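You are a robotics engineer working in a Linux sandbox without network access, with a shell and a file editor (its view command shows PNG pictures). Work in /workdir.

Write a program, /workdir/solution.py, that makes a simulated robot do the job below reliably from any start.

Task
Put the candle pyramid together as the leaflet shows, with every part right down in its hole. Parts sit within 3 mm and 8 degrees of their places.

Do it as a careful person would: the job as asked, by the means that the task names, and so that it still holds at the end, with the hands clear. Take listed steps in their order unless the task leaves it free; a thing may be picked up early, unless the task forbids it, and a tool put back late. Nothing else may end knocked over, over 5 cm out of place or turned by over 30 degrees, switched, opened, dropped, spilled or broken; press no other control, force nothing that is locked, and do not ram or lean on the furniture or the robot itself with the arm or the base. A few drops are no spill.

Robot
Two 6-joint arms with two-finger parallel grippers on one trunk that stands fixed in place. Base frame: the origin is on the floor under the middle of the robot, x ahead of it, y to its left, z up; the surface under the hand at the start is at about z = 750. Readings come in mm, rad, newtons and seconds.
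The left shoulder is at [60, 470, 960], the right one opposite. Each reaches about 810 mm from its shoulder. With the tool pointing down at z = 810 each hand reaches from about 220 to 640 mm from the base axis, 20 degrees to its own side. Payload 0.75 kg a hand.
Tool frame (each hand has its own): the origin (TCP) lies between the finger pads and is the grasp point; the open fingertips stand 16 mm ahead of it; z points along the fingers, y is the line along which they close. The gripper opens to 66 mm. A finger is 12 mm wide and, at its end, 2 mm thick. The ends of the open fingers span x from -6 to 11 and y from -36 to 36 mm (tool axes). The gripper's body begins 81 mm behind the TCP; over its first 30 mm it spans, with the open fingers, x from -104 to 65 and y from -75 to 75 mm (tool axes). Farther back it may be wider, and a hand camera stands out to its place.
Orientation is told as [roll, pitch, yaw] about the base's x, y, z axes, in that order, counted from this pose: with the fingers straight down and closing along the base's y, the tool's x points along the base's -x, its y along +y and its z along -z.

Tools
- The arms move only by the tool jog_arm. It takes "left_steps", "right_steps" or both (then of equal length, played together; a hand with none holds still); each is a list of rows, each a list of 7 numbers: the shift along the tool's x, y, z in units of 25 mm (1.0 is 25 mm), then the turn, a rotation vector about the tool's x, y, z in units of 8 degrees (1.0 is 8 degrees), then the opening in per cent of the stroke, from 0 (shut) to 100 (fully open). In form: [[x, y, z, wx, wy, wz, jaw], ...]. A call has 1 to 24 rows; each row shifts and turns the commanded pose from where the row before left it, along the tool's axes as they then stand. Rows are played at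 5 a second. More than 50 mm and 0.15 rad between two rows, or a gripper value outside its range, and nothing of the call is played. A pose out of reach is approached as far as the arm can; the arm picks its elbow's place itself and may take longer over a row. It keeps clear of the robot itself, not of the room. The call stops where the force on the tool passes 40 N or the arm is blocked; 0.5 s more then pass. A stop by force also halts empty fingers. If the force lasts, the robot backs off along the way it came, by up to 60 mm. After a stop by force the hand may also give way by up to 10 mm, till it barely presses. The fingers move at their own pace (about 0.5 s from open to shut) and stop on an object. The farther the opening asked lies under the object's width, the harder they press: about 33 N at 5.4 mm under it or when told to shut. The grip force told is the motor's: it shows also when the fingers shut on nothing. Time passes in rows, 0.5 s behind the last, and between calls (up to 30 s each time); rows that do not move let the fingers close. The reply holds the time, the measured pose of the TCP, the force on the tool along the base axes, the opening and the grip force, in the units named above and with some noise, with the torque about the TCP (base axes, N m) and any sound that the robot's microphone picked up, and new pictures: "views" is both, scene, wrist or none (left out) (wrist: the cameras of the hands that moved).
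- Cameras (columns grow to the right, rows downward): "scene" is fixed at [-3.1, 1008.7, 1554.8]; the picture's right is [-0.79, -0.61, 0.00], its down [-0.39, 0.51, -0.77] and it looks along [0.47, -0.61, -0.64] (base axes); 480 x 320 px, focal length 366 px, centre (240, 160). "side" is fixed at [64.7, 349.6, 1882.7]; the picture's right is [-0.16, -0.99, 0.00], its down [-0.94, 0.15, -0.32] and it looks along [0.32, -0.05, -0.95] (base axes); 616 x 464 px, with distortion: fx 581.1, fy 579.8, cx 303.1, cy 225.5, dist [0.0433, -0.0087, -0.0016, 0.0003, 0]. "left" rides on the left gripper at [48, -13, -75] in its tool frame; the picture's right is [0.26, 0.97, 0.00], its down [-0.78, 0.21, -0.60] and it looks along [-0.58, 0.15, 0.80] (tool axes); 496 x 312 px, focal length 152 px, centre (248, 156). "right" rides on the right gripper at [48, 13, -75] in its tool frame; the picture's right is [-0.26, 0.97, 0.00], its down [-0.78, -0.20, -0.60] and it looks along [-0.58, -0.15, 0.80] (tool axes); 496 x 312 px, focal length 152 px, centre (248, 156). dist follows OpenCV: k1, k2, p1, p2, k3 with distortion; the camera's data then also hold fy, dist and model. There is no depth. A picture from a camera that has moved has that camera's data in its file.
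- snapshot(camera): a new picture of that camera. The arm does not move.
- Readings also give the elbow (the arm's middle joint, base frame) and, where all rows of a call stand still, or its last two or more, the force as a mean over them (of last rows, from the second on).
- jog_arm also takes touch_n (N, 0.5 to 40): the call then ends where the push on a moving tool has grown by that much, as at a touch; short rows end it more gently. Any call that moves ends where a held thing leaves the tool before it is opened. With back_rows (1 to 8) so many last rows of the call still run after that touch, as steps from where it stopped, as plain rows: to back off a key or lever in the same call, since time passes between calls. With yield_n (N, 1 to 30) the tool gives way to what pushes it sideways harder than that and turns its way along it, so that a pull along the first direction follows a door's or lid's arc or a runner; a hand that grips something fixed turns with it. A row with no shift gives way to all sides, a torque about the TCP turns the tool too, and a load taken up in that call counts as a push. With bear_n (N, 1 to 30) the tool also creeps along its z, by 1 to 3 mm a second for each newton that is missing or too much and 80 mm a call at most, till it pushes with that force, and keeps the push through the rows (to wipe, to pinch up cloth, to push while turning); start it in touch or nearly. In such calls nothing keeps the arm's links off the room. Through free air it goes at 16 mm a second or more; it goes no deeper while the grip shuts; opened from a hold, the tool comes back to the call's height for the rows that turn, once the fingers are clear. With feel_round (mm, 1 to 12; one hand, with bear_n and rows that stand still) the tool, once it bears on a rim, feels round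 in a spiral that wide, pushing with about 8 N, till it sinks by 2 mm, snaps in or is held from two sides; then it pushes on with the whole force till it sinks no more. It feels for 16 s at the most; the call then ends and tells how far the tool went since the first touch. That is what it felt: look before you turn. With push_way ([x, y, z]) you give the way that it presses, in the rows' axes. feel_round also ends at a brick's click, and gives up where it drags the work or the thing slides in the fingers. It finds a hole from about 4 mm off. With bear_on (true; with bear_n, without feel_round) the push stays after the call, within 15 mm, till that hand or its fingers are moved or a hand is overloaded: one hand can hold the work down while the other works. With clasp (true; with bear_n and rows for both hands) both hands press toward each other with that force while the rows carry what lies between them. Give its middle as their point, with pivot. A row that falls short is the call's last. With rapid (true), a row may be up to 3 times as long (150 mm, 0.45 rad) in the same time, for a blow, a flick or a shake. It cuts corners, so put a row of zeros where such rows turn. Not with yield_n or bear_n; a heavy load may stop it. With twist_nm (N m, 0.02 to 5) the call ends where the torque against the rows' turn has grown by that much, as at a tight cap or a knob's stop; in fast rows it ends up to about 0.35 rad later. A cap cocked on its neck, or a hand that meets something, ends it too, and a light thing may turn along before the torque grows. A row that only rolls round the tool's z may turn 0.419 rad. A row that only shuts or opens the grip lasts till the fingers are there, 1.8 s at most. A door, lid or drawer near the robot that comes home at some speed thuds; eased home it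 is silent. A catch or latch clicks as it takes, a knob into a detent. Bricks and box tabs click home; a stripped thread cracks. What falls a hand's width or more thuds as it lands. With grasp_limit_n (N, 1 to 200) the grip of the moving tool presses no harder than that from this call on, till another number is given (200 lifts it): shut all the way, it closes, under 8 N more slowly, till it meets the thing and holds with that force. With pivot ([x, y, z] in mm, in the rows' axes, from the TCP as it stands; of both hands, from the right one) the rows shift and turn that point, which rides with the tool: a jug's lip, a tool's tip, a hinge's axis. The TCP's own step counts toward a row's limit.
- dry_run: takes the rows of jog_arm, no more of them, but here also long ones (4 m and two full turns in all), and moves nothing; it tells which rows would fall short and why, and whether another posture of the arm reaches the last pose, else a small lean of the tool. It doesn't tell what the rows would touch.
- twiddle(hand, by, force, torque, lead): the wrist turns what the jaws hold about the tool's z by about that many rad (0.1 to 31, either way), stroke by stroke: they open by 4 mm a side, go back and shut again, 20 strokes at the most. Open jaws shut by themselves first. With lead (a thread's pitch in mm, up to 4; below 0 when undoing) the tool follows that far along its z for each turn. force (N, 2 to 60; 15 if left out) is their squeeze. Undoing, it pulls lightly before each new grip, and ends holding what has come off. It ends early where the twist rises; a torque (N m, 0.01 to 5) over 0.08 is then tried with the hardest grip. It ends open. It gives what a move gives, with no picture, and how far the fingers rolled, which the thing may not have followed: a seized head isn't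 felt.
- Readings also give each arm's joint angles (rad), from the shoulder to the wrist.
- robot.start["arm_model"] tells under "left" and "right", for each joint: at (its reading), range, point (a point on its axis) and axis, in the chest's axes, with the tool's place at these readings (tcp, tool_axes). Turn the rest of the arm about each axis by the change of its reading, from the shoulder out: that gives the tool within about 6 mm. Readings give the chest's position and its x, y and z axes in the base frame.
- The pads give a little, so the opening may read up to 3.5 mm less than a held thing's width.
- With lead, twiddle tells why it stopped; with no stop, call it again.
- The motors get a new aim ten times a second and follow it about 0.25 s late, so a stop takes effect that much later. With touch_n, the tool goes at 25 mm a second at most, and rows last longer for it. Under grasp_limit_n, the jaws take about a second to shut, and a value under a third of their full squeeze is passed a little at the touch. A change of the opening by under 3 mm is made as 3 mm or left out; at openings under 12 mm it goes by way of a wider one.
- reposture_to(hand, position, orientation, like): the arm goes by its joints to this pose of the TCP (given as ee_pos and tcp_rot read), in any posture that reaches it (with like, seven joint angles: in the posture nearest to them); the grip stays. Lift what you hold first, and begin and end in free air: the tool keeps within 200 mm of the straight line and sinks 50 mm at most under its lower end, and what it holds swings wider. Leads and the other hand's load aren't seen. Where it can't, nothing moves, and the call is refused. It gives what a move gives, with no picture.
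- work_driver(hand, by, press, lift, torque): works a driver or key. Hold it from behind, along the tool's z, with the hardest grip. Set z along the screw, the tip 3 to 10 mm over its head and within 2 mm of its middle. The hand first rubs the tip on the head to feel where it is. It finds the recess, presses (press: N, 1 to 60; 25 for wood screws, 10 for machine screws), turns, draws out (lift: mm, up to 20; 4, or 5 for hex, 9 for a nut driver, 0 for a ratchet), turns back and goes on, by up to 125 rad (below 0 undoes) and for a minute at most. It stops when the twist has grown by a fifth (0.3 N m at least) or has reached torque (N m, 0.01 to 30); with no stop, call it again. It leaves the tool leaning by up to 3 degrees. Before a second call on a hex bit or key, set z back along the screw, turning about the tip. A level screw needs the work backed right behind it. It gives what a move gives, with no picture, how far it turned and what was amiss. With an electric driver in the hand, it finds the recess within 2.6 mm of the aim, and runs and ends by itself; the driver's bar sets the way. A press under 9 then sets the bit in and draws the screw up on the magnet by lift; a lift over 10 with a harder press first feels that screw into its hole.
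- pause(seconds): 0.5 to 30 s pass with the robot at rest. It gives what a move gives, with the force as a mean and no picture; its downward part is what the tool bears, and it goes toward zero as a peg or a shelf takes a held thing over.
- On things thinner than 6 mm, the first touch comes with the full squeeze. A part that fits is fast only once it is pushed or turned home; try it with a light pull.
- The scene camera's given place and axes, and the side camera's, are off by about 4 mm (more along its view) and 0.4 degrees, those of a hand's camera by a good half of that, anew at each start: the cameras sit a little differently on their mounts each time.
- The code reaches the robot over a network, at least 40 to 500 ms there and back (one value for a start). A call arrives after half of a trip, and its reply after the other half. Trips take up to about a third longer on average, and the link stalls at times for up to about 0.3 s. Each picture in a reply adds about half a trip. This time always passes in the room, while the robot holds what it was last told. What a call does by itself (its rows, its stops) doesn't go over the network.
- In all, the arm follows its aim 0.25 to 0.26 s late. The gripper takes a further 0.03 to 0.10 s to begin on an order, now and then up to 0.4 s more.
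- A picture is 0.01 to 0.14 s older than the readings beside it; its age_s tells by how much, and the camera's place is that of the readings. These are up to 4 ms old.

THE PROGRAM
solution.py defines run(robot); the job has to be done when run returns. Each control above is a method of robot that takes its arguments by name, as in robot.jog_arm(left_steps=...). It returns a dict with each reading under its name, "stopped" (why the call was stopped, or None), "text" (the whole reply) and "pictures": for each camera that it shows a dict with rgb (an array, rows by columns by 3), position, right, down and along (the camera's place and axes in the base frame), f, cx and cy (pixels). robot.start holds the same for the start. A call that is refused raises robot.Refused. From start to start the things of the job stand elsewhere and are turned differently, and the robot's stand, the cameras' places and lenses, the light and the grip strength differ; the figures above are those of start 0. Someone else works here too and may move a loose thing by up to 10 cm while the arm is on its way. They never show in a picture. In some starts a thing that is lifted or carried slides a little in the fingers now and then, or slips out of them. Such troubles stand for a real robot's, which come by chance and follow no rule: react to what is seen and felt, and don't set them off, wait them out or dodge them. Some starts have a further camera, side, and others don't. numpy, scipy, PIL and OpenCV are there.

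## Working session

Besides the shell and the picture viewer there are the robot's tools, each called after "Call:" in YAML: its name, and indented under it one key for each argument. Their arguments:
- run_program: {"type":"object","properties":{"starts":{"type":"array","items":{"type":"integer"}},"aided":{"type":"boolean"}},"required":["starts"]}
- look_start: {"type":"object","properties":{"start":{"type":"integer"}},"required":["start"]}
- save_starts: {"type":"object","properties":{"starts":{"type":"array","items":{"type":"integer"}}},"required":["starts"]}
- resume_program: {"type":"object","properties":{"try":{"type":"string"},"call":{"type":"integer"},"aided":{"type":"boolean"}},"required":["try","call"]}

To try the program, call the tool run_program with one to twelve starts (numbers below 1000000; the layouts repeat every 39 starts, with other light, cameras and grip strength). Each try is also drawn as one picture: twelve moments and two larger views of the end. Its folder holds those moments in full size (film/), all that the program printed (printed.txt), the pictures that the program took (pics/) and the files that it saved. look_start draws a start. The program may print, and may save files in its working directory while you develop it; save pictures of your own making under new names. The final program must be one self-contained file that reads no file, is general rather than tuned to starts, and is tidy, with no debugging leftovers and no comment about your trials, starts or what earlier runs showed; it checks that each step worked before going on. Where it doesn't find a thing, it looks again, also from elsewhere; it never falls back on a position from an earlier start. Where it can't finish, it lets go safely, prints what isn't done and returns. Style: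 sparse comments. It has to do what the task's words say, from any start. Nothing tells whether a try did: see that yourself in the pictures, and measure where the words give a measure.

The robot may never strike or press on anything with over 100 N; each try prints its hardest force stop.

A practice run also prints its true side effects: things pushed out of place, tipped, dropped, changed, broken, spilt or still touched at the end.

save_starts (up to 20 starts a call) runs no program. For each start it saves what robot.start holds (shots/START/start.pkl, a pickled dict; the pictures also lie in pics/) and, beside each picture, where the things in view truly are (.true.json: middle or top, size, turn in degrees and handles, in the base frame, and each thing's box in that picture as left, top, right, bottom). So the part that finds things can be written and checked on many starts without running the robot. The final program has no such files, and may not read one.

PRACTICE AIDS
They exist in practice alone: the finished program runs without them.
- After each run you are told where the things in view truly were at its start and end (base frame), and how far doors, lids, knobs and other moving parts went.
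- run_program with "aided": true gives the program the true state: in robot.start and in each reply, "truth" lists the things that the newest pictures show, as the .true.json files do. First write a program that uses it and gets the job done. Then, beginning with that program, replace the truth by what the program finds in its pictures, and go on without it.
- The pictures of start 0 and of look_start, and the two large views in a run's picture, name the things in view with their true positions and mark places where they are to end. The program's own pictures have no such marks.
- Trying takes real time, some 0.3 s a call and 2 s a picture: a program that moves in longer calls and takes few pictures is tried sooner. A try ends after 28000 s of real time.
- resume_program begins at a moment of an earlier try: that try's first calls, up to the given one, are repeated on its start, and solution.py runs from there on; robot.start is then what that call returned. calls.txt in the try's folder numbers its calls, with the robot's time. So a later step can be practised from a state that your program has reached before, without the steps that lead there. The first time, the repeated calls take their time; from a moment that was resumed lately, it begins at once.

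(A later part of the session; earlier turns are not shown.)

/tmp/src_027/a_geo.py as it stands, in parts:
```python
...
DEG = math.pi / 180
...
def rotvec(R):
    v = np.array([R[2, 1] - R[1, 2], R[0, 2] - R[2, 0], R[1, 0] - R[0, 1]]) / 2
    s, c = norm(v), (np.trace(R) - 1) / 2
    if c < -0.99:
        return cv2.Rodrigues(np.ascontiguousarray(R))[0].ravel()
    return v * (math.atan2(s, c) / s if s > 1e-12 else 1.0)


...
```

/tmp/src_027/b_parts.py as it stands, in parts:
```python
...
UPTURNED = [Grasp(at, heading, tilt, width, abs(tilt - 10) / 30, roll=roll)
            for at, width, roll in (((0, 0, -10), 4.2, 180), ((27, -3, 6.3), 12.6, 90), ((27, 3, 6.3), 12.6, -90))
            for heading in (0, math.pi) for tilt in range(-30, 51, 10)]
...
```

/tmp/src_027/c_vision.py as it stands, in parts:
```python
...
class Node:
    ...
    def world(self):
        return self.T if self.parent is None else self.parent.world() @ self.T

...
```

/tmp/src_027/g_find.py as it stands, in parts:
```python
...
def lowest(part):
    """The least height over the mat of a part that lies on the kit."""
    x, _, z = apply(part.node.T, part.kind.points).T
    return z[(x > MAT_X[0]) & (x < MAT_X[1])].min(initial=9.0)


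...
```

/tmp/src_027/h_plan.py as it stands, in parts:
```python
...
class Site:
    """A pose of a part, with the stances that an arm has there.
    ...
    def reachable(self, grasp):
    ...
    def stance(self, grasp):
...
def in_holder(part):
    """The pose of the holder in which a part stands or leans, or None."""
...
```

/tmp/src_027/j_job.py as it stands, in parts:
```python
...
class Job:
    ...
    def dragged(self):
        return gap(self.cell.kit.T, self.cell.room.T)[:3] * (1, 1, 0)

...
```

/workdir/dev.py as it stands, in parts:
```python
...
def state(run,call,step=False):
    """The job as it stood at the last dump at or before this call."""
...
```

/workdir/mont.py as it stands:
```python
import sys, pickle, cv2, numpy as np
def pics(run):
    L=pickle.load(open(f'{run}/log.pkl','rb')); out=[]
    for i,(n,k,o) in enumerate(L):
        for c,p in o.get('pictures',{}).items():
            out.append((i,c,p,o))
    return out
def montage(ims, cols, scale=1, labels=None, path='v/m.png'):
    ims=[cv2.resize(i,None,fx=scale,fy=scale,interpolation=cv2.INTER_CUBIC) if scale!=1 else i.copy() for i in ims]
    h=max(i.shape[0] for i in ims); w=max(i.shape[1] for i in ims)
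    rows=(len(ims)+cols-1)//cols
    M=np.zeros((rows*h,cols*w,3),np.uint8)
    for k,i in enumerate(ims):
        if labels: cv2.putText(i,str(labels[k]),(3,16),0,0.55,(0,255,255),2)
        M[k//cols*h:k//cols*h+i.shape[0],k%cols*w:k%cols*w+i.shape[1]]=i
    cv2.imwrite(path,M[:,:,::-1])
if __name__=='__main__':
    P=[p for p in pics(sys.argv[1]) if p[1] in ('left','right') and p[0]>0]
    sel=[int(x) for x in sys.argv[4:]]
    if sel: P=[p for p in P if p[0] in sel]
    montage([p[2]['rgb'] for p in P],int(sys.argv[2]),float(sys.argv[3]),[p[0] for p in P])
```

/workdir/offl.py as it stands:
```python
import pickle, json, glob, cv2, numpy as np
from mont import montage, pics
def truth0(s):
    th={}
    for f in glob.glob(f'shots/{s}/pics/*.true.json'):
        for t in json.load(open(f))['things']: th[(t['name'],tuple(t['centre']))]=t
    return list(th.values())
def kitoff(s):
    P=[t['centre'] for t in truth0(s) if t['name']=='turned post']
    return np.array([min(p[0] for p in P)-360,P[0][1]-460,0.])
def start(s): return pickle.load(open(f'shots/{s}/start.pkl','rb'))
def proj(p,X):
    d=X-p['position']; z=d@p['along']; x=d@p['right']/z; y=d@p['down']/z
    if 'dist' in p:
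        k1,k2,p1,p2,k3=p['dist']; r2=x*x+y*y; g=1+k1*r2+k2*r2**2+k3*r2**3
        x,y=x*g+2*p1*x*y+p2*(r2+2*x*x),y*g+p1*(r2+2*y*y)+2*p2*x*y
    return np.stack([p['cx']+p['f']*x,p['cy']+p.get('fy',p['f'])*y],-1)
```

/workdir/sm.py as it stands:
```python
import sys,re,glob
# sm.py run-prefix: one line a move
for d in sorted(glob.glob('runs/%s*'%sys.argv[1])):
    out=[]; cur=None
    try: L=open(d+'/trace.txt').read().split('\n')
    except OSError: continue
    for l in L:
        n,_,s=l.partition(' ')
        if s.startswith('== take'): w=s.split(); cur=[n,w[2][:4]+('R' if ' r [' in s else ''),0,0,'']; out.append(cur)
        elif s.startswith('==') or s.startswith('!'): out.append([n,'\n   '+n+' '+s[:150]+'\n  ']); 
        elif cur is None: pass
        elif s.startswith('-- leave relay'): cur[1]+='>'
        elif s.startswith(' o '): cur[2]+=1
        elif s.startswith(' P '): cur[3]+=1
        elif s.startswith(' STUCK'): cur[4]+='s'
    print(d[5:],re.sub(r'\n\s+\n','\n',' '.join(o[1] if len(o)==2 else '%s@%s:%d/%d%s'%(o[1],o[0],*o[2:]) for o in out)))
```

```bash
cd /workdir; cat src/h_plan.py
```

```text
# ---------------------------------------------------------------- choosing grasps

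def awkwardness(arm, q):
    near_limit = np.maximum(0.25 - np.minimum(q - arm.low, arm.high - q), 0).sum()
    return 6 * near_limit + 0.35 * abs(q[3]) + 0.12 * abs(q[5]) + 3 * max(0.75 - q[2], 0) + 2 * max(0.5 - q[4], 0)


def bad_memories(cell, hand):
    return sum(1.5 for T in cell.failed if norm(hand[:3, 3] - T[:3, 3]) < 12 and norm(gap(hand, T)[3:]) < 18 * DEG)


class Stance:
    """How an arm takes or leaves a part: the grasp, the part's pose, the opening and the clear way in and out."""

    def __init__(self, site, grasp, T, opening, way, cost):
        self.arm, self.rise = site.arm, site.rise
        self.grasp, self.T, self.opening, self.way, self.cost = grasp, T, opening, way, cost


def clearance(cell, part, T, within=10.0, ignore=()):
    """The least distance of a part at this pose from the kit and the other parts."""
    P = apply(T, part.kind.points)
    bodies = [(b.shape, b.world()) for b in (*cell.fixtures, cell.room)]
    bodies += [(p.kind.shape, p.world()) for p in cell.parts if p is not part and p not in ignore]
    return min(shape.distance(apply(inv(U), P), within).min() for shape, U in bodies)


class Site:
    """A pose of a part, with the stances that an arm has there.

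    `rise` is how far the part is lifted out or lowered in, and `aimed` tells that its tip has to be in view."""

    def __init__(self, cell, arm, part, T, rise=10.0, spins=None, ignore=()):
        self.cell, self.arm, self.part, self.T = cell, arm, part, T
        self.spins, self.ignore = part.kind.spins() if spins is None else spins, [part, *ignore]
        clear = (h for h in np.arange(rise, 160, 6) if clearance(cell, part, shifted(T, Z * h), ignore=ignore) > 6)
        self.rise = rise and next(clear, 160)
        self.sweeps, self.reached, self.best, self.aimed, self.extra = {}, {}, {}, False, []

    def sweep(self, width, with_part):
        if (width, with_part) not in self.sweeps:
            extra = self.extra + [(self.part.kind.shape, self.T)] * with_part
            self.sweeps[width, with_part] = Sweep(self.cell, self.arm, width, None, self.ignore, extra, alone=True)
        return self.sweeps[width, with_part]

    def reachable(self, grasp):
        if grasp not in self.reached:
            arm, found = self.arm, []
            tip = inv(grasp.T @ arm.mount)[:3, 3]
            blind = self.aimed * min(max(math.atan2(abs(tip[1]), tip[2]) / DEG - 42, 0) / 10, 2.5) ** 2
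            for a in self.spins:
                q = arm.ik(self.T @ spin(a) @ grasp.T)
                if arm.allows(q):
                    found.append((blind + awkwardness(arm, q) + bad_memories(self.cell, self.T @ spin(a) @ grasp.T), a))
            self.reached[grasp] = sorted(found)
        return self.reached[grasp]

    def bound(self, grasp):
        found = self.reachable(grasp)
        return found[0][0] if found else math.inf

    def stance(self, grasp):
        if grasp not in self.best:
            best = None
            for cost, a in self.reachable(grasp):
                if best and cost >= best.cost:
                    break
                found = self.check(grasp, self.T @ spin(a), cost)
                if found and (best is None or found.cost < best.cost):
                    best = found
            self.best[grasp] = best
        return self.best[grasp]

    def room(self, sweep, hand, moves, enough):
        """The least room of the hand at these shifts of its pose; negative where the arm doesn't reach."""
        for move in (moves[-1], *moves[:-1]):
            T = shifted(hand, move)
            q = self.arm.solve(T)
            reached = q is not None and q[2] > 0.5 and np.minimum(q - self.arm.low, self.arm.high - q).min() > 0.02
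            enough = sweep.room(q, T, enough) if reached else -9.0
            if enough < 0:
                break
        return enough

    def check(self, grasp, T, cost):
        hand = T @ grasp.T
        lifts = np.outer(np.linspace(0, self.rise, 2 + int(self.rise / 15)), Z)
        held = self.room(self.sweep(grasp.width, False), hand, lifts, 6.0)
        best = None
        for spare, extra in ((20, 0), (13, 0.4), (8, 1)) if held >= 0 else ():
            opening = min(grasp.width + spare, 66)
            for way in (-hand[:3, 2], unit(Z - hand[:3, 2]), Z):
                room = self.room(self.sweep(opening, True), hand, np.outer((0, 0.25, 0.6, 1), way * BACK_OFF), held)
                if room >= 0:
                    total = cost + extra + 3 * (1 - room / 6) ** 2
                    if best is None or total < best.cost:
                        best = Stance(self, grasp, T, opening, way, total)
                    if room >= 2:
                        return best
        return best


def transfer(source, target, limit=math.inf):
    """The cheapest grasp that works at both sites: its cost and the two stances."""
    best = None
    bounds = [(g.cost + source.bound(g) + target.bound(g), k) for k, g in enumerate(source.part.kind.grasps)]
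    for bound, k in sorted(bounds):
        if bound >= limit:
            break
        grasp = source.part.kind.grasps[k]
        take = source.stance(grasp)
        leave = take and target.stance(grasp)
        if leave and grasp.cost + take.cost + leave.cost < limit:
            limit = grasp.cost + take.cost + leave.cost
            best = limit, take, leave
    return best


def meeting(cell, part):
    """The holding arm's posture and the other arm's stance for passing a part from hand to hand."""
    giver, taker, found = part.arm, cell.other(part.arm), []
    for _ in range(2500):
        T = pose(RNG.uniform((330, -150, 880), (520, 150, 1080)), rot(unit(RNG.normal(size=3)) * math.pi * RNG.random() ** 0.4))
        q = giver.ik(T @ inv(part.node.T))
        for grasp in part.kind.grasps if giver.allows(q) and awkwardness(giver, q) < 1.5 else ():
            other = taker.ik(T @ grasp.T) if grasp.cost < 1.3 else None
            if taker.allows(other):
                found.append((awkwardness(giver, q) + awkwardness(taker, other) + grasp.cost + T[2, 3] / 150, len(found), q, grasp))
    sweep = sweep_now(cell, giver)
    for _, _, q, grasp in sorted(found)[:400]:
        if sweep.room(q, enough=25.0) > 24:
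            site = Site(cell, taker, part, giver.hand(q) @ part.node.T, 0)
            site.extra = hand_bodies(giver, q, giver.width)
            stance = site.stance(grasp)
            if stance and stance.cost < 3:
                return q, stance
    raise Trouble('the hands have no place to meet')


def seats_of(cell, kind):
    """Where parts of this kind belong."""
    home = {part.kind: part.node for part in cell.parts if part.seat}
    if kind in (FIR, SNOWMAN):
        return [Seat(pose((x, 0, 19.3)), [8], home[DISC], True) for x in (PEG_AT, -PEG_AT) if DISC in home]
    if kind is VANE:
        return [Seat(spin(k * math.pi / 3) @ pose((SLOT_AT + 0.25, 0, 146.2)), [15], home[HUB], True)
                for k in range(6) if HUB in home]
    at, gates = {DISC: ((0, 0, 6.7), [18.4]), POST: ((POST_AT, POST_AT, 4.8), [15]), CROSS: ((0, 0, 129.3), [18]),
                 CANDLE: ((CUP_AT, 0, 21.5), [12.4]), HUB: ((0, 0, 38.7), [101.1, 17])}[kind]
    return [Seat(pose(apply(spin(a), at)), gates, cell.base, True) for a in QUARTERS[:kind.count]]


def vacant(cell, part, seats):
    others = [p.world()[:3, 3] for p in cell.parts if p is not part]
    return [seat for seat in seats if all(norm(seat.world()[:3, 3] - at) > 12 for at in others)]


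def in_the_way(cell, kind, seat):
    """The loose parts that lie in a seat or over it."""
    P = np.vstack([apply(seat.world(), kind.points) + Z * h for h in (0, 12, 24)])
    return [p for p in cell.parts if not p.seat and p.kind.shape.distance(apply(inv(p.world()), P), 2.0).min() < 1]


def in_holder(part):
    """The pose of the holder in which a part stands or leans, or None."""
    for T, depth in part.kind.holders:
        mouth = apply(inv(part.node.T) @ T, depth * Z)
        if norm(mouth[:2]) < 5 and abs(mouth[2] - depth) < 13 and angle(T[:3, 2], part.node.T[:3, 2]) < 20 * DEG:
            return T
    return None


def holders_of(cell, part):
    seats = [Seat(spin(1, rotvec(swing(T[:3, 2], Z)), apply(T, -8 * Z)) @ T, [depth], cell.kit)
             for T, depth in part.kind.holders if norm(gap(T, part.node.T)[:3]) > 5]
    return [seat for seat in vacant(cell, part, seats)
            if clearance(cell, part, shifted(seat.world(), Z * (seat.gates[0] + 8))) > 4]


def spots_of(cell, part, R, most):
    """Free places on the mat to lay a part at, tipped by R; those that suit both arms come first."""
    kind, found = part.kind, []
    height = 1 - (kind.points @ R[2]).min()
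    for x, y, turn in itertools.product(range(-200, 50, 40), range(-400, 400, 40), range(0, 360, 30)):
        Q = rot(Z * turn * DEG) @ R
        T = pose((x, y, height) - Q @ kind.key * (1, 1, 0), Q)
        P = apply(T, kind.points[::6]) * (1, 1, 0)
        if P[:, 0].min() > MAT_X[0] + 10 and KIT.distance(P + 13 * Z, 13.0).min() > 12.5:
            far = [norm(apply(cell.kit.T @ T, (0, 0, 0)) - arm.shoulder) for arm in cell.arms]
            found.append((max(far) + RNG.uniform(0, 60), len(found), Seat(T, [], cell.kit)))
    free = (seat for _, _, seat in sorted(found) if clearance(cell, part, shifted(seat.world(), Z * 20), 20.0) > 18)
    return list(itertools.islice(free, most))


def grasp_as_held(part):
    grasp = Grasp((0, 0, 0), 0, 0, part.arm.width + 1.5, 0)
    grasp.T = inv(part.node.T)
    return grasp


def lay_down(cell, part):
    """The hand's pose for leaving a held part on the mat, the height to come from, the opening and the way back."""
    arm, grasp = part.arm, grasp_as_held(part)
    for R in (part.kind.lying, part.kind.rests[0], swing(part.node.T[:3, :3].T @ -Z, Z)):
        for seat in spots_of(cell, part, R, 60) if R is not None else ():
            stance = Site(cell, arm, part, shifted(seat.world(), 4 * Z)).stance(grasp)
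            if stance and stance.cost < 4:
                return stance.T @ grasp.T, stance.rise, stance.opening, stance.way
    sweep, found = sweep_now(cell, arm), []
    for x, y, heading, tilt in itertools.product(range(-180, 50, 40), range(-400, 400, 40), range(-90, 91, 45), (0, 30)):
        R = tool(heading * DEG, tilt * DEG)
        hand = pose(apply(cell.kit.T, (x, y, 6 - ((sweep.points @ R[2]) - sweep.margins).min())), R)
        low, high = arm.solve(hand), arm.solve(shifted(hand, 25 * Z))
        if low is not None and high is not None and sweep.room(low) > 3:
            found.append((awkwardness(arm, low) - sweep.room(high, enough=30.0) / 10 - x / 100, len(found), hand))
    if not found:
        raise Trouble('there is no place for the %s' % part.kind.name)
    return min(found)[2], 25, min(arm.width + 15, 66), Z


def site_at(cell, arm, part, seat):
    rise = (seat.gates[0] if seat.gates else 0) + HOVER - seat.drop
    turning = [p for p in cell.parts if seat.turn and p.node.parent is seat.on]
    site = Site(cell, arm, part, shifted(seat.world(), Z * seat.drop), rise, None if seat.gates else [0.0], turning)
    site.aimed = bool(seat.gates)
    return site


class Move:
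    """A part's way from where it is to a seat, in one grasp; with no stance to leave it in, to the other hand."""

    def __init__(self, part, seat, cost, take, leave):
        self.part, self.seat, self.cost, self.take, self.leave = part, seat, cost, take, leave
        self.fair = cost < (9.0 if seat.final else 11.5)


class Planner:
    """Finds the next move, by way of a holder or the mat where no single grasp will do."""

    GOOD, RELAY = 4.5, 1.5

    def __init__(self, cell):
        self.cell, self.sites = cell, {}

    def site(self, arm, part, seat):
        if (arm, part, seat) not in self.sites:
            self.sites[arm, part, seat] = (site_at(self.cell, arm, part, seat) if seat else
                                           Site(self.cell, arm, part, part.world()))
        return self.sites[arm, part, seat]

    def direct(self, part, seat, limit=math.inf, source=None):
        best = None
        for arm, extra in zip(self.cell.arms, (seat.cost, seat.cost + 0.5)):
            found = transfer(self.site(arm, part, source), self.site(arm, part, seat), limit - extra)
            if found:
                limit = found[0] + extra
                best = Move(part, seat, limit, *found[1:])
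        return best

    def relayed(self, part, seats, stops, limit):
        best = None
        for stop in stops:
            first = self.direct(part, stop, limit - self.RELAY)
            for seat in seats if first else ():
                second = self.direct(part, seat, limit - self.RELAY - first.cost, stop)
                if second:
                    limit = first.cost + self.RELAY + second.cost
                    best = Move(part, stop, limit, first.take, first.leave)
            if limit < 2 * self.GOOD - 1:
                break
        return best

    def plan(self, parts, seats):
        """The first move toward bringing one of the parts to one of the seats."""
        best = None
        for part, seat in itertools.product(parts, seats):
            best = self.direct(part, seat, best.cost if best else math.inf) or best
        for part in parts if not best or best.cost > self.GOOD else ():
            best = self.relayed(part, seats, holders_of(self.cell, part), best.cost if best else math.inf) or best
        return best or self.rescue(parts)

    def rescue(self, parts):
        """A vane on its back or its side is picked up as it lies."""
        best = None
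        for part, arm, grasp in itertools.product(parts, self.cell.arms, UPTURNED):
            stance = part.kind is VANE and part.node.T[2, 2] < 0.85 and self.site(arm, part, None).stance(grasp)
            if stance and (best is None or stance.cost + grasp.cost + 3 < best.cost):
                best = Move(part, Seat(part.node.T, [], self.cell.kit), stance.cost + grasp.cost + 3, stance, None)
        return best

    def detour(self, parts, seats, limit):
        """A first move by way of the mat; from there it may take a holder as well to get to a seat."""
        for part in parts:
            if part.kind.lying is not None and part.moves < 4:
                spots = spots_of(self.cell, part, part.kind.lying, 150)
                best = self.relayed(part, seats, spots, limit)
                if not best and limit == math.inf and in_holder(part) is None:
                    best = self.relayed(part, holders_of(self.cell, part), spots, limit)
                if best:
                    return best
        return None
```

```bash
cd /workdir; cat src/b_parts.py; cat dev.py; cat trc.sh; cat t72.py
```

```text
# ---------------------------------------------------------------- the kit (mm; origin under the middle of the base)

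BOARD_TOP, POST_AT, CUP_AT, PEG_AT, SLOT_AT = 19.8, 48.0, 83.1, 34.0, 22.1
MAT_X, MAT_Y = (-234.4, 112.7), (-458.0, 416.6)
QUARTERS = np.arange(4) * math.pi / 2


def kit_shape():
    s = Shape(4.0).box(MAT, MAT_X, MAT_Y, (-2, 0))
    racks = [(-45.5, 169.8, 144.5, 15.1, 19.8), (-45.7, -245, 144.5, 15, 15.9), (64.5, -175.1, 19.9, 19.9, 29.8),
             (-170.2, -135.2, 20.1, 20.1, 19.6), (-193, 15.2, 12.6, 35.2, 8.1)]
    racks += [(-185 + 89.5 * i, 262.6, 12, 21.9, 14.8) for i in range(2)]
    racks += [(-185 + 84.7 * i, -322.8, 12, 21.9, 14.8) for i in range(4)]
    for x, y, a, b, h in racks:
        s.box(RACK, (x - a, x + a), (y - b, y + b), (0, h))
    return s.done()


def base_shape():
    s = Shape(3.0).prism(BOARD, polygon(110.2, 8, math.pi / 8), 0, BOARD_TOP)
    for a in QUARTERS:
        cup = apply(spin(a), (CUP_AT, 0, 0))
        s.hole(apply(spin(a), (POST_AT, POST_AT, BOARD_TOP)), 5.0)
        s.lathe(BRASS, [(14.9, BOARD_TOP), (14.9, 23), (9.9, 23), (9.9, 33.9)], cup).hole(cup + 33.9 * Z, 7.2)
    return s.lathe(BRASS, [(11.1, BOARD_TOP), (11.1, 25.1)]).hole((0, 0, 25.1), 3.0).done()


def post_shape():
    return Shape().lathe(CREAM, [
        (4, 0), (5, 3), (5, 15), (9.1, 15), (9.1, 28.5), (6, 33), (9.2, 38), (7.6, 42.5), (7.5, 97), (9.2, 100),
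        (6, 105.5), (9.1, 110), (9.1, 124), (4.1, 124), (4.1, 135.5), (1.5, 142.5)]).done()


def candle_shape():
    return Shape().lathe(RED, [(5.1, 0), (6.9, 4), (6.9, 65.2), (2.1, 70.3)]).done()


def fir_shape():
    s = Shape().lathe(CREAM, [(3, 0), (4, 2), (4, 8)]).lathe(BOARD, [(11.2, 8), (11.2, 11.8), (3.8, 11.8), (3.8, 16.6)])
    return s.lathe(GREEN, [(13.2, 16.6), (13.2, 25), (10.8, 27), (10.8, 37.7), (7.7, 40), (7.7, 51.7), (2.6, 54),
                           (0.5, 64.5)]).done()


def snowman_shape():
    s = Shape().lathe(WHITE, [(3, 0), (4, 2), (4, 8), (9.6, 8), (13.6, 14.2), (13.6, 23.7), (8.7, 32.4), (10.4, 36.8),
                              (10.4, 43.3), (7, 48)])
    return s.lathe(BLACK, [(10.6, 48), (10.6, 49.6), (7.2, 49.6), (7.2, 62.4)]).done()


def disc_shape():
    s = Shape(3.0).lathe(STEEL, [(1, 0), (2.6, 5), (2.6, 19)]).lathe(WHITE, [(50.8, 19), (50.8, 27.3)])
    s.lathe(CREAM, [(7.9, 27.3), (7.9, 49)]).hole((0, 0, 49), 3.1)
    return s.hole((PEG_AT, 0, 27.3), 3.8).hole((-PEG_AT, 0, 27.3), 3.8).done()


def cross_shape():
    s = Shape()
    end = [(67.8 + 12.2 * math.cos(a), 12.2 * math.sin(a)) for a in np.linspace(-1, 1, 9) * math.pi / 2]
    for a in (1, 3):
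        s.prism(RED, end + [(-x, y) for x, y in end], 0, 10.5, spin(a * math.pi / 4))
    s.lathe(RED, [(24, 0), (24, 10.5)]).hole((0, 0, 10.5), 3.3)
    for a in QUARTERS:
        s.hole(apply(spin(a), (POST_AT, POST_AT, 10.5)), 4.1)
    return s.done()


def hub_shape():
    s = Shape().lathe(STEEL, [(1, 0), (2.6, 5), (2.6, 104)])
    s.lathe(CREAM, [(9.4, 104), (9.4, 128.2), (34.1, 128.2), (34.1, 146.2)])
    s.lathe(RED, [(7.1, 146.2), (7.1, 166), (2.6, 173)])
    for k in range(6):
        s.slot((SLOT_AT - 7.1, SLOT_AT + 7.1), (-2.1, 2.1), 146.2, spin(k * math.pi / 3))
    return s.done()


def vane_shape():
    s = Shape().box(CREAM, (-7.1, 44), (-2.1, 2.1), (0, 12.6)).box(CREAM, (-7.1, 7.1), (-2.1, 2.1), (-15, 0))
    edge = [(36, 11), (92, 22.3), (98, 20.8), (102.5, 16), (104, 8)]
    return s.prism(CREAM, edge + [(x, -y) for x, y in edge], -1.4, 1.4, pose((0, 0, 6.3), rot(X * 29 * DEG))).done()


PAD = np.array([2.5, 0, 10])


def tool(heading, tilt=0.0):
    """Fingers down, then tipped by `tilt` toward `heading`; the camera is on the near side."""
    return rot(Z * heading) @ rot(-Y * tilt) @ np.diag([-1.0, 1, -1])


class Grasp:
    """The tool's pose on a part, the part's width there and how little that hold is liked."""

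    def __init__(self, at, heading, tilt, width, cost, short=0, roll=0):
        self.T = pose(at, rot(X * roll * DEG) @ tool(heading, tilt * DEG)) @ pose(-PAD - short * Z)
        self.width, self.cost = width, cost + short / 4


def round_grasps(*places, best=20):
    return [Grasp((0, 0, h), 0, tilt, width, cost + abs(tilt - best) / 30 + 1.5 * (tilt < 0), short)
            for h, width, cost, steepest, flattest in places for tilt in (-15, -5, 5, 15, *range(-140, 141, 10))
            for short in (0, 3.5) if steepest <= abs(tilt) <= flattest and (not short or abs(tilt) >= 40)]


class Kind:
    """A sort of part. Its origin is the tip that goes into a hole; `folds` is its symmetry, 0 if it is round."""

    def __init__(self, name, shape, count, folds, key, rests, holders, grasps):
        self.name, self.shape, self.count, self.folds, self.key = name, shape, count, folds, np.array(key, float)
        self.rests, self.holders, self.grasps = [rot(np.array(r) * DEG) for r in rests], holders, grasps
        self.points = shape.surface(4.0)[0]
        skin, colours = shape.surface(2.0)
        pick = np.random.default_rng(0).permutation(len(skin))[:170]
        self.skin, self.colours = skin[pick], colours[pick]
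        self.normals = unit(np.stack([shape.distance(self.skin + d) - shape.distance(self.skin - d)
                                      for d in 0.4 * np.eye(3)], 1))
        self.colour = np.bincount(colours).argmax()
        self.lying = next((R for R in self.rests if abs(R[2, 2]) < 0.25), None)

    def look_alikes(self, T):
        """This pose, and those that a rough look may take for it."""
        if self is CROSS and T[2, 2] < 0:
            return [T @ spin(math.pi, X, (0, 0, 5.25))]
        if self in (POST, CANDLE, SNOWMAN, FIR) and abs(T[2, 2]) < 0.7:
            return [T, T @ spin(math.pi, X, self.skin[self.colours == self.colour].mean(0) * Z)]
        if self is HUB and not -0.4 < T[2, 2] < 0.4:
            return [T] + [pose(apply(T, self.key), rot(Z * a) @ self.rests[-1]) @ pose(-self.key) for a in self.spins()[::2]]
        if self is VANE:
            flat = pose(apply(T, self.key), rot(Z * math.atan2(T[1, 0], T[0, 0])) @ rot(X * -29 * DEG)) @ pose(-self.key)
            return [U @ spin(a, X, (0, 0, 6.3)) for U in (T, flat) for a in (0, math.pi)]
        return [T]

    def spins(self):
        return np.arange(self.folds or 36) * 2 * math.pi / (self.folds or 36)


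def tipped(*angles):
    return [(0, a, 0) for a in angles]


RACK_X = (-165, -85, -5, 75)
DISC = Kind('snow disc', disc_shape(), 1, 0, (0, 0, 25), tipped(0, 21, 35), [(pose((-170.2, -135, 0)), 19)],
            round_grasps((40, 15.8, 0, 0, 50), best=10))
FIR = Kind('fir', fir_shape(), 1, 0, (0, 0, 30), tipped(0, 101), [(pose((-192.8, 15.2 + y, -0.6)), 8) for y in (22, -22)],
           round_grasps((35.5, 21.6, 0, 0, 100), (48.5, 15.4, 0.3, 0, 100), (22, 26.4, 1, 50, 110)))
SNOWMAN = Kind('snowman', snowman_shape(), 1, 0, (0, 0, 22), tipped(0, 95), FIR.holders,
               round_grasps((44, 20.8, 0, 0, 40), (61, 14.4, 0.4, 0, 90), (20, 27.2, 1, 40, 110)))
POST = Kind('post', post_shape(), 4, 0, (0, 0, 70), tipped(0, 90), [(pose((x, 170, 4.6)), 15) for x in RACK_X],
            round_grasps((118, 18.2, 0, 0, 90), (75, 15, 0.6, 20, 110), (52, 15, 1.2, 70, 110)))
CROSS = Kind('cross frame', cross_shape(), 1, 4, (0, 0, 8), tipped(0), [], [
    Grasp(rot(Z * a) @ (r, 0, 10.5), a + heading, tilt, width, cost + abs(tilt - 5) / 30)
    for a, r, width, cost in ((0, 0, 48, 0), (math.pi / 4, 38, 24.4, 0.8)) for heading in (0, math.pi)[:1 + (r > 0)]
    for tilt in range(-20, 51, 10)])
CANDLE = Kind('candle', candle_shape(), 4, 0, (0, 0, 40), tipped(0, 90), [(pose((x, -245, 0)), 16) for x in RACK_X],
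              round_grasps((59, 13.8, 0, 0, 110), (65, 13.8, 0.6, 0, 100), (42, 13.8, 0.5, 20, 110), (20, 13.8, 1, 70, 110)))
HUB = Kind('hub shaft', hub_shape(), 1, 0, (0, 0, 137), tipped(0, 78, 90, 139), [(pose((64.5, -175.1, -0.5)), 30)],
           round_grasps((159, 14.2, 0, 0, 70), (112, 18.8, 1.5, 90, 140), best=25))
VANE = Kind('vane', vane_shape(), 6, 1, (72, 0, 6), [(roll, 0, 0) for roll in (0, -29, -70, 70, 151, 180)],
            [(pose((x, y, 16.2), rot(Z * math.copysign(math.pi / 2, y)) @ rot(Y * 3.5 * DEG)), 13.6)
             for x, y in [(-185.3 + 89.6 * i, 255) for i in range(2)] + [(-185 + 84.7 * i, -315.2) for i in range(4)]],
            [Grasp((min(x, 23 - min(tilt * math.cos(heading), 0) ** 2 / 380), 0, z), heading, tilt, 4.2,
                   cost + abs(tilt - 10) / 30 + (tilt < 0))
             for x, z, cost in ((4, 12, 0), (11, 12, 0.5), (23, 10.5, 2.2)) for heading in (0, math.pi)
             for tilt in range(-50, 61, 10)])
VANE.lying = rot(Y * 10.5 * DEG) @ rot(X * -25 * DEG)
UPTURNED = [Grasp(at, heading, tilt, width, abs(tilt - 10) / 30, roll=roll)
            for at, width, roll in (((0, 0, -10), 4.2, 180), ((27, -3, 6.3), 12.6, 90), ((27, 3, 6.3), 12.6, -90))
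            for heading in (0, math.pi) for tilt in range(-30, 51, 10)]
FINIAL = [Grasp((0, 0, h), 0, tilt, 14.2, abs(tilt - 15) / 30 + (h - 160) / 8)
          for h in (160, 164, 167, 169) for tilt in range(-10, 51, 10)]
KINDS = DISC, CROSS, HUB, VANE, POST, SNOWMAN, FIR, CANDLE
import glob, pickle, sys, time, os
exec(compile(''.join(open(f).read() for f in sorted(glob.glob('/workdir/src/?_*.py'))),'all.py','exec'))
import offl
from mont import montage
np.set_printoptions(suppress=True,linewidth=200,precision=2)
def rec(run):
    f=open(f'{run}/rec.pkl','rb'); out=[]
    try:
        while 1: out.append(pickle.load(f))
    except EOFError: return out
def dec(o):
    if isinstance(o,dict) and o.get('pictures'): o=dict(o,pictures={c:dict(p,rgb=cv2.imdecode(p['rgb'],1)) if p['rgb'].ndim<3 else p for c,p in o['pictures'].items()})
    return o
def draw(view,targets=None,sc=2,crop=None,dots=True):
    im=cv2.resize((255*(view.rgb/255.)**0.8).astype(np.uint8),None,fx=sc,fy=sc,interpolation=cv2.INTER_CUBIC)
    e=Edges(view,[b for b in view.bodies if b.shape not in (ROOM,LINK,PALM)] if targets is None else targets)
    if len(e.uv) and dots:
        r,q=e.search(2)
        for uv,a,b in zip(e.uv,r,q):
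            u,v=np.round((uv+0.5)*sc-0.5).astype(int); im[v-(sc>1.5):v+1,u-(sc>1.5):u+1]=(0,255,255) if abs(a)<.9 and b>.25 else (255,0,255)
    if crop: im=im[int(crop[1]*sc):int(crop[3]*sc),int(crop[0]*sc):int(crop[2]*sc)].copy()
    return im
class Done(BaseException): pass
class Replay:
    class Refused(Exception): pass
    def __init__(s,run,stop=None): s.R=rec(run); s.start=dec(s.R[0][2]); s.n=0; s.stop=min(stop or 10**6,len(s.R)-1); s.bad=0
    def __getattr__(s,name):
        def f(**k):
            if s.n>=s.stop: raise Done()
            s.n+=1; n,kk,o=s.R[s.n]
            if n!=name or set(k)!=set(kk) or any(np.shape(k[a])!=np.shape(kk[a]) for a in k):
                if not s.bad: print('DIVERGED at',s.n,name,n)
                s.bad+=1
                if n!=name: raise Done()
            if isinstance(o,str): raise s.Refused(o)
            return dec(o)
        return f
def replay(run,stop=None,patch=None,quiet=True,src=None):
    import io,contextlib
    G={'__name__':'sol'}; exec(compile(open(src or run+'/solution.py').read(),'sol.py','exec'),G); r=Replay(run,stop); G['ROBOT']=r
    if patch: patch(G)
    cwd=os.getcwd(); os.chdir('/tmp')
    try:
        with contextlib.redirect_stdout(io.StringIO() if quiet else sys.stdout): G['run'](r)
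    except Done as e:
        tb=e.__traceback__; G['FRAMES']=[]
        while tb: G['FRAMES'].append(tb.tb_frame); tb=tb.tb_next
    except Exception as e: print('ended by',repr(e))
    finally: os.chdir(cwd)
    if r.bad: print('diverged',r.bad)
    return G

def _shapes(): return [KIT, BASE, ROOM, STAND, LINK, PALM, FINGERS[1], FINGERS[-1], UNSEEN] + [k.shape for k in KINDS]
class _U(pickle.Unpickler):
    def persistent_load(s,p):
        return {'class':lambda:globals()[p[1]],'kind':lambda:next(k for k in KINDS if k.name==p[1]),'shape':lambda:_shapes()[p[1]],'none':lambda:None}[p[0]]()
def state(run,call,step=False):
    """The job as it stood at the last dump at or before this call."""
    import io
    f=open('runs/%s/states.pkl'%run,'rb'); last=None
    while 1:
        try: n,st,b=pickle.load(f)
        except EOFError: break
        if n>call: break
        if st or not step: last=b
    return _U(io.BytesIO(last)).load()
def pictures(run,calls):
    f=open('runs/%s/rec.pkl'%run,'rb'); out={}
    for n in range(max(calls)+1):
        o=pickle.load(f)[2]
        if n in calls: out[n]=dec(o)['pictures']
    return out
def view_at(run,n,pic=None):
    j=state(run,n); c=j.cell; (name,p),=(pic or pictures(run,[n])[n]).items()
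    if name in c.fixed: return j,View(p,c.fixed[name],c.mat(name,p),c.stage())
    arm=getattr(c,name); T=arm.node.T; bodies=[b for b in c.stage() if b is not arm.body]; arm.node.T=T
    return j,View(p,Node(arm.mount,arm.node),c.mat(name,p),bodies,arm.node)
trc () 
{ 
    awk -v a=$2 -v b=$3 '$1>=a && $1<=b' runs/$1/trace.txt | sed -E 's/ s 0\.[0-9]+//; s/  +/ /g' | awk '{ if ($2=="o"||$2=="P") printf "%s; ", $0; else printf "\n%s\n", $0 }' | grep -v '^$'
}
exec(open('t55lib.py').read())
s=Search(0.55,unit((0.6,0,-0.8)))
seq=[]
for k in range(24):
    b=s.best(); seq.append(b); s.missed(b)
print(np.round(seq,1).tolist())
for base in eval(sys.argv[1]):
    t=time.time(); j=late(base,range(6)); j.checked=True; print(base,', '.join(job(j)),'| %ds'%(time.time()-t),flush=True)
```

```bash
cd /workdir; python sm.py 027_start85 | tail -40; cat t55lib.py; cat dev_trace.py
```

```text
027_start85 
   29 == survey 19 seated 0
   hub>@29:2/1 snow@64:2/1 fir@98:2/2s 
   134 ! NOT SEATED fir [-2.9,10.5,0.6] t 1 s 0.9
   134 ! TROUBLE the fir is not right down in step>advance>carry_out
   fir@136:4/2s snow@188:2/1 post@218:6/2 post@277:2/1 post@311:2/1 post@342:2/1 
   387 == audit [] 7
   cros@387:3/1 cand@430:2/2 cand@469:2/1 cand@505:3/1 cand@555:2/2 
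   606 == audit [0.4] 12
   hub@606:7/2 vane@690:2/1 vane@739:2/1 vane@776:2/1 
   785 ! unsure look 0.74
   788 ! unsure look 0.7
   vane@809:2/1 vaneR>@857:2/1 vane@900:2/1 
   953 ! TROUBLE there is no way to bring a vane to its place in step>advance
   978 == survey 19 seated 18
   978 ! TROUBLE there is no way to bring a vane to its place in step>advance
   1013 ! closer look candle 0.58
   1016 == survey 19 seated 18
   1016 ! TROUBLE there is no way to bring a vane to its place in step>advance
   1055 == survey 19 seated 18
   1055 ! TROUBLE there is no way to bring a vane to its place in step>advance
   1082 ! closer look vane 0.64
   1086 ! unsure look 0
   1100 ! closer look vane 0.64
   1104 ! unsure look 0
   1104 ! NOT SEATED vane [0,0,0.8] t 4 s None
   1104 ! closer look vane 0.4
   1105 ! unsure look 0
   1109 ! TROUBLE the vane is not where it was in seated
   1109 ! forget vane
   1111 == survey 18 seated 17
   1111 ! TROUBLE there is no way to bring a vane to its place in step>advance
   1153 == survey 19 seated 17
   1153 ! TROUBLE there is no way to bring a vane to its place in step>advance
  
exec(open('t46.py').read().split('if __na'+'me__')[0])
def late(base,left,turn=0,s=12,hub=0.3):
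    j=setup(s,base); c=j.cell; j.stowed=True
    c.kit.T=c.kit.T@spin(turn*DEG)
    c.parts=[]
    for k in LEAFLET:
        for i in range(k.count):
            if k is VANE and i in left:
                c.parts.append(Part(k,c.kit.T@k.holders[i][0],None,c.kit)); continue
            seats=[x for x in seats_of(c,k) if all(norm(x.world()[:3,3]-p.world()[:3,3])>14 for p in c.parts if p.seat)]
            seat=seats[[0,2,0,1,0,0][6-len(seats)]] if k is VANE else seats[0]
            p=Part(k,seat.world(),None,c.kit); p.rest(seat.world()@spin(hub*(k is HUB)),None,seat.on,seat); c.parts.append(p)
    return j


import time as _T
_T0 = _T.time()
MOST_MISHAPS = 6
_LOG = []
def _say(*a):
    s = ' '.join(x if isinstance(x, str) else 'None' if x is None else np.array2string(np.round(np.asarray(x, float), 2 if np.ndim(x) == 0 else 1) + 0.0, separator=',', max_line_width=200, formatter={'all': lambda v: '%g' % v}) for x in a)
    s = '%d %s' % (getattr(_ROBOT[0], 'n', 0), s)
    _LOG.append(s)
    if type(_ROBOT[0]).__name__ != 'Replay':
        with open('trace.txt', 'a') as f: f.write(s + '\n')
_ROBOT = [None]
def _wrap(owner, name, after, before=None):
    f = owner[name] if isinstance(owner, dict) else getattr(owner, name)
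    def g(*a, **k):
        if before: before(*a, **k)
        try: r = f(*a, **k)
        except Exception as e:
            if not hasattr(e, 'said'):
                import traceback
                e.said = 1; _say('! TROUBLE', str(e) if isinstance(e, Trouble) else traceback.format_exc(), 'in', '>'.join(x.name for x in traceback.extract_tb(e.__traceback__) if x.name != 'g'))
            raise
        if after: after(r, *a, **k)
        return r
    if isinstance(owner, dict): owner[name] = g
    else: setattr(owner, name, g)
def _tilt(T): return angle(T[:3, 2], Z) / DEG
def _inhand(p, g):
    d = gap(grasp_now(p, g).T @ pose(PAD), g.T @ pose(PAD)); R = g.T[:3, :3]
    return np.r_[d[:3] @ R, d[3:] @ R / DEG]
def _obs(r, i, pressed=False):
    arc = i.arm.jacobian(i.arm.q, i.part.node.T[:3, 3])[:3, 1]; g = min(i.seat.gates or [0], key=lambda g: abs(g - r[2]))
    if not pressed and r[2] - g < 9: r = np.r_[(r + arc * (g - 0.5 - r[2]) / arc[2])[:2], r[2]]
    _say(' P' if pressed else ' o', r, 't', round(_tilt(i.part.node.world()), 1), 's', _S[-1], *(('off', i.offset[:2]) if i.offset.any() else ()))
_G = globals(); _S = [None]
_wrap(Cell, '__init__', None, lambda c, r: _ROBOT.__setitem__(0, r))
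_wrap(Cell, 'call', lambda r, c, name, **k: r.get('stopped') and _say('! stopped', r['stopped']))
_wrap(Cell, 'look', lambda v, c, arm, *a, **k: None if v.sure else _say('! unsure look', v.score))
_wrap(Cell, 'forget', None, lambda c, p: _say('! forget', p.kind.name))
_wrap(_G, 'track', lambda r, *a, **k: _S.append(r))
_wrap(_G, 'take', lambda r, c, p, s: _say(' taken', 'w', s.arm.width, _inhand(p, s.grasp), 's', _S[-1]) if r else _say('! replan'),
      lambda c, p, s: _say('== take', p.kind.name, s.arm.side[0], (inv(c.kit.T) @ p.world())[:3, 3].round(), 'tilt', round(_tilt(p.world())), 'g', apply(s.grasp.T, PAD).round()[::2], round(_tilt(s.grasp.T @ spin(math.pi, X))), 'tool', round(180 - _tilt(s.T @ s.grasp.T)), 'c', round(s.cost, 1), 't', round(s.arm.reply['time']), 'wall', round(_T.time() - _T0), round(_T.process_time()), 'base', c.base.T[:2, 3]))
_wrap(Insertion, 'observe', _obs)
_wrap(Insertion, 'sink', lambda r, i, h: _say(' sunk' if r else ' STUCK', i.miss()))
_wrap(Insertion, 'run', None, lambda i: _say('-- leave', 'final' if i.seat.final else 'relay', (inv(i.cell.kit.T) @ i.seat.world())[:3, 3].round(), 'tool', round(180 - _tilt(i.stance.T @ i.stance.grasp.T)), 'c', round(i.stance.cost, 1)))
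_wrap(_G, 'seated', lambda r, c, v, p, s, strict=False: (r and len(v) > 2) or _say(' seated' if r else ' doubt' if strict else '! NOT SEATED', p.kind.name, p.world()[:3, 3] - s.world()[:3, 3], 't', round(_tilt(p.world()), 1), 's', _S[-1]))
_wrap(_G, 'drag', lambda r, c, s: _say('== dragged', c.kit.T[:2, 3], math.atan2(c.kit.T[1, 0], c.kit.T[0, 0]) / DEG), lambda c, s: _say('== drag', s, 'from', c.kit.T[:2, 3]))
_wrap(Job, 'survey', lambda r, j: _say('== survey', len(j.cell.parts), 'seated', sum(p.seat is not None for p in j.cell.parts)))
_wrap(_G, 'straighten', lambda r, c, p, t=0: _say('== straightened', lean(p), math.atan2(*p.world()[1::-1, 0]) / DEG), lambda c, p, t=0: _say('== straighten', p.kind.name, lean(p), 'turn', t / DEG, math.atan2(*p.world()[1::-1, 0]) / DEG))
_wrap(Job, 'audit', lambda r, j: _say('== audit', [lean(p) for p in j.cell.parts if p.kind in (CROSS, HUB) and p.seat], sum(p.seat is not None for p in j.cell.parts)))
_wrap(Cell, 'check_kit', lambda r, c: r or _say('! kit moved', c.kit.T[:2, 3]))
_wrap(_G, 'hand_over', lambda r, c, p: _say('== handed over', _S[-1]), lambda c, p: _say('== hand over'))
_wrap(Insertion, 'approach', None, lambda i: hasattr(i, 'view') and _say('! approach again'))
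_wrap(Job, 'inspect', None, lambda j, a, p, s: p.seat and _say('! closer look', p.kind.name, _S[-1]))
for _n in ('step', 'recover'): _wrap(Job, _n, None)
for _n in ('put_away', 'let_go'): _wrap(Job, _n, None, lambda j, a, p, n=_n: _say('!', n))
```

```bash
cd /workdir; cat > t80.py <<'E'
from dev import *
run,n=sys.argv[1],int(sys.argv[2])
j=state(run,n); c=j.cell
print('kit',c.kit.T[:3,3],'dragged',j.dragged(),'drags',j.drags,'turns',j.turns,j.shifts_tried)
for p in c.parts:
    if not p.seat:
        print(p.kind.name,p.node.T[:3,3],rotvec(p.node.T[:3,:3])/DEG,p.node.T[:3,:3].round(2).tolist(),'moves',p.moves,'tries',p.tries,'holder',in_holder(p) is not None,'lowest',lowest(p))
        for arm in c.arms:
            s=Site(c,arm,p,p.world())
            print(arm.side,'rise',s.rise,'reachable',sum(bool(s.reachable(g)) for g in p.kind.grasps),'stances',[(k,round(s.stance(g).cost,1)) for k,g in enumerate(p.kind.grasps) if s.stance(g)],
              'up',[(k,round(s.stance(g).cost,1)) for k,g in enumerate(UPTURNED) if s.stance(g)])
E
python t80.py 027_start85 953; python t80.py 027_start99 1307
```

```text
kit [525.13 291.69 762.01] dragged [0. 0. 0.] drags 0 turns 0 set()
vane [ 120.94 -367.52   14.87] [ -95.95 -150.25   -1.68] [[-0.42, 0.91, -0.02], [0.91, 0.42, 0.03], [0.04, -0.0, -1.0]] moves 0 tries 0 holder False lowest 0.3617231050386316
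left rise 10.0 reachable 0 stances [] up []
right rise 10.0 reachable 0 stances [] up []
kit [493.15 170.74 761.98] dragged [-83.97  34.28  -0.  ] drags 2 turns 2 {(8, 7)}
vane [-147.54 -303.3    10.05] [ -30.25   53.64 -107.06] [[-0.46, 0.56, 0.69], [-0.89, -0.26, -0.38], [-0.03, -0.79, 0.61]] moves 0 tries 0 holder False lowest -0.9691034376926737
left rise 16.0 reachable 0 stances [] up []
right rise 16.0 reachable 53 stances [] up []
```

```bash
cd /workdir; ls runs/027_start85 runs/027_start85/film; cat runs/027_start85/*.txt | grep -i vane | tail -30 | cut -c1-220
```

```text
runs/027_start85:
calls.txt
film
film.png
pics
printed.txt
rec.pkl
solution.py
states.pkl
trace.txt

runs/027_start85/film:
00_0s.png
01_79s.png
02_139s.png
03_263s.png
04_514s.png
05_707s.png
06_974s.png
07_1199s.png
08_1468s.png
09_1618s.png
10_1677s.png
11_1778s.png
trouble: there is no way to bring a vane to its place
not done: 2 x vane
690 == take vane l [-185,-315,18] tilt 4 g [4,12] 10 tool 6 c 0.1 t 1026 wall 1664 140 base [-2.4,1]
739  seated vane [0.2,-0.3,0.8] t 3.3 s 0.85
739 == take vane l [-96,255,16] tilt 4 g [4,12] 0 tool 4 c 0.4 t 1092 wall 1785 146 base [-2.8,0.9]
776  seated vane [-0.3,0.3,0.8] t 3.4 s 0.92
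776 == take vane l [-238,197,5] tilt 29 g [4,12] 0 tool 29 c 1.5 t 1143 wall 1898 153 base [-2.9,0.9]
809  seated vane [-0.1,-0.3,0.8] t 4.2 s 0.93
809 == take vane l [-100,-316,16] tilt 4 g [4,12] 20 tool 16 c 1.3 t 1195 wall 2003 159 base [-2.3,0.7]
857  seated vane [0.3,0,0.8] t 3.4 s 0.9
857 == take vane r [-15,-316,16] tilt 3 g [4,12] 20 tool 23 c 1.6 t 1259 wall 2132 162 base [-2.5,0.8]
900  seated vane [0,0,-2] t 2.3 s 0.92
900 == take vane l [-185,-315,14] tilt 2 g [4,12] 10 tool 8 c 1.4 t 1317 wall 2250 166 base [-2.1,0.7]
953  seated vane [0,-0.3,0.8] t 3.2 s 0.91
953 ! TROUBLE there is no way to bring a vane to its place in step>advance
978 ! TROUBLE there is no way to bring a vane to its place in step>advance
1016 ! TROUBLE there is no way to bring a vane to its place in step>advance
1055 ! TROUBLE there is no way to bring a vane to its place in step>advance
1082 ! closer look vane 0.64
1083  doubt vane [0,0,0.8] t 4.1 s None
1086  seated vane [0.2,0.1,0.8] t 3.1 s 0.81
1100 ! closer look vane 0.64
1101  doubt vane [0,0,0.8] t 4 s None
1104 ! NOT SEATED vane [0,0,0.8] t 4 s None
1104 ! closer look vane 0.4
1105  doubt vane [0,0,0.8] t 4.2 s None
1109 ! TROUBLE the vane is not where it was in seated
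1109 ! forget vane
1111 ! TROUBLE there is no way to bring a vane to its place in step>advance
1153 ! TROUBLE there is no way to bring a vane to its place in step>advance
```

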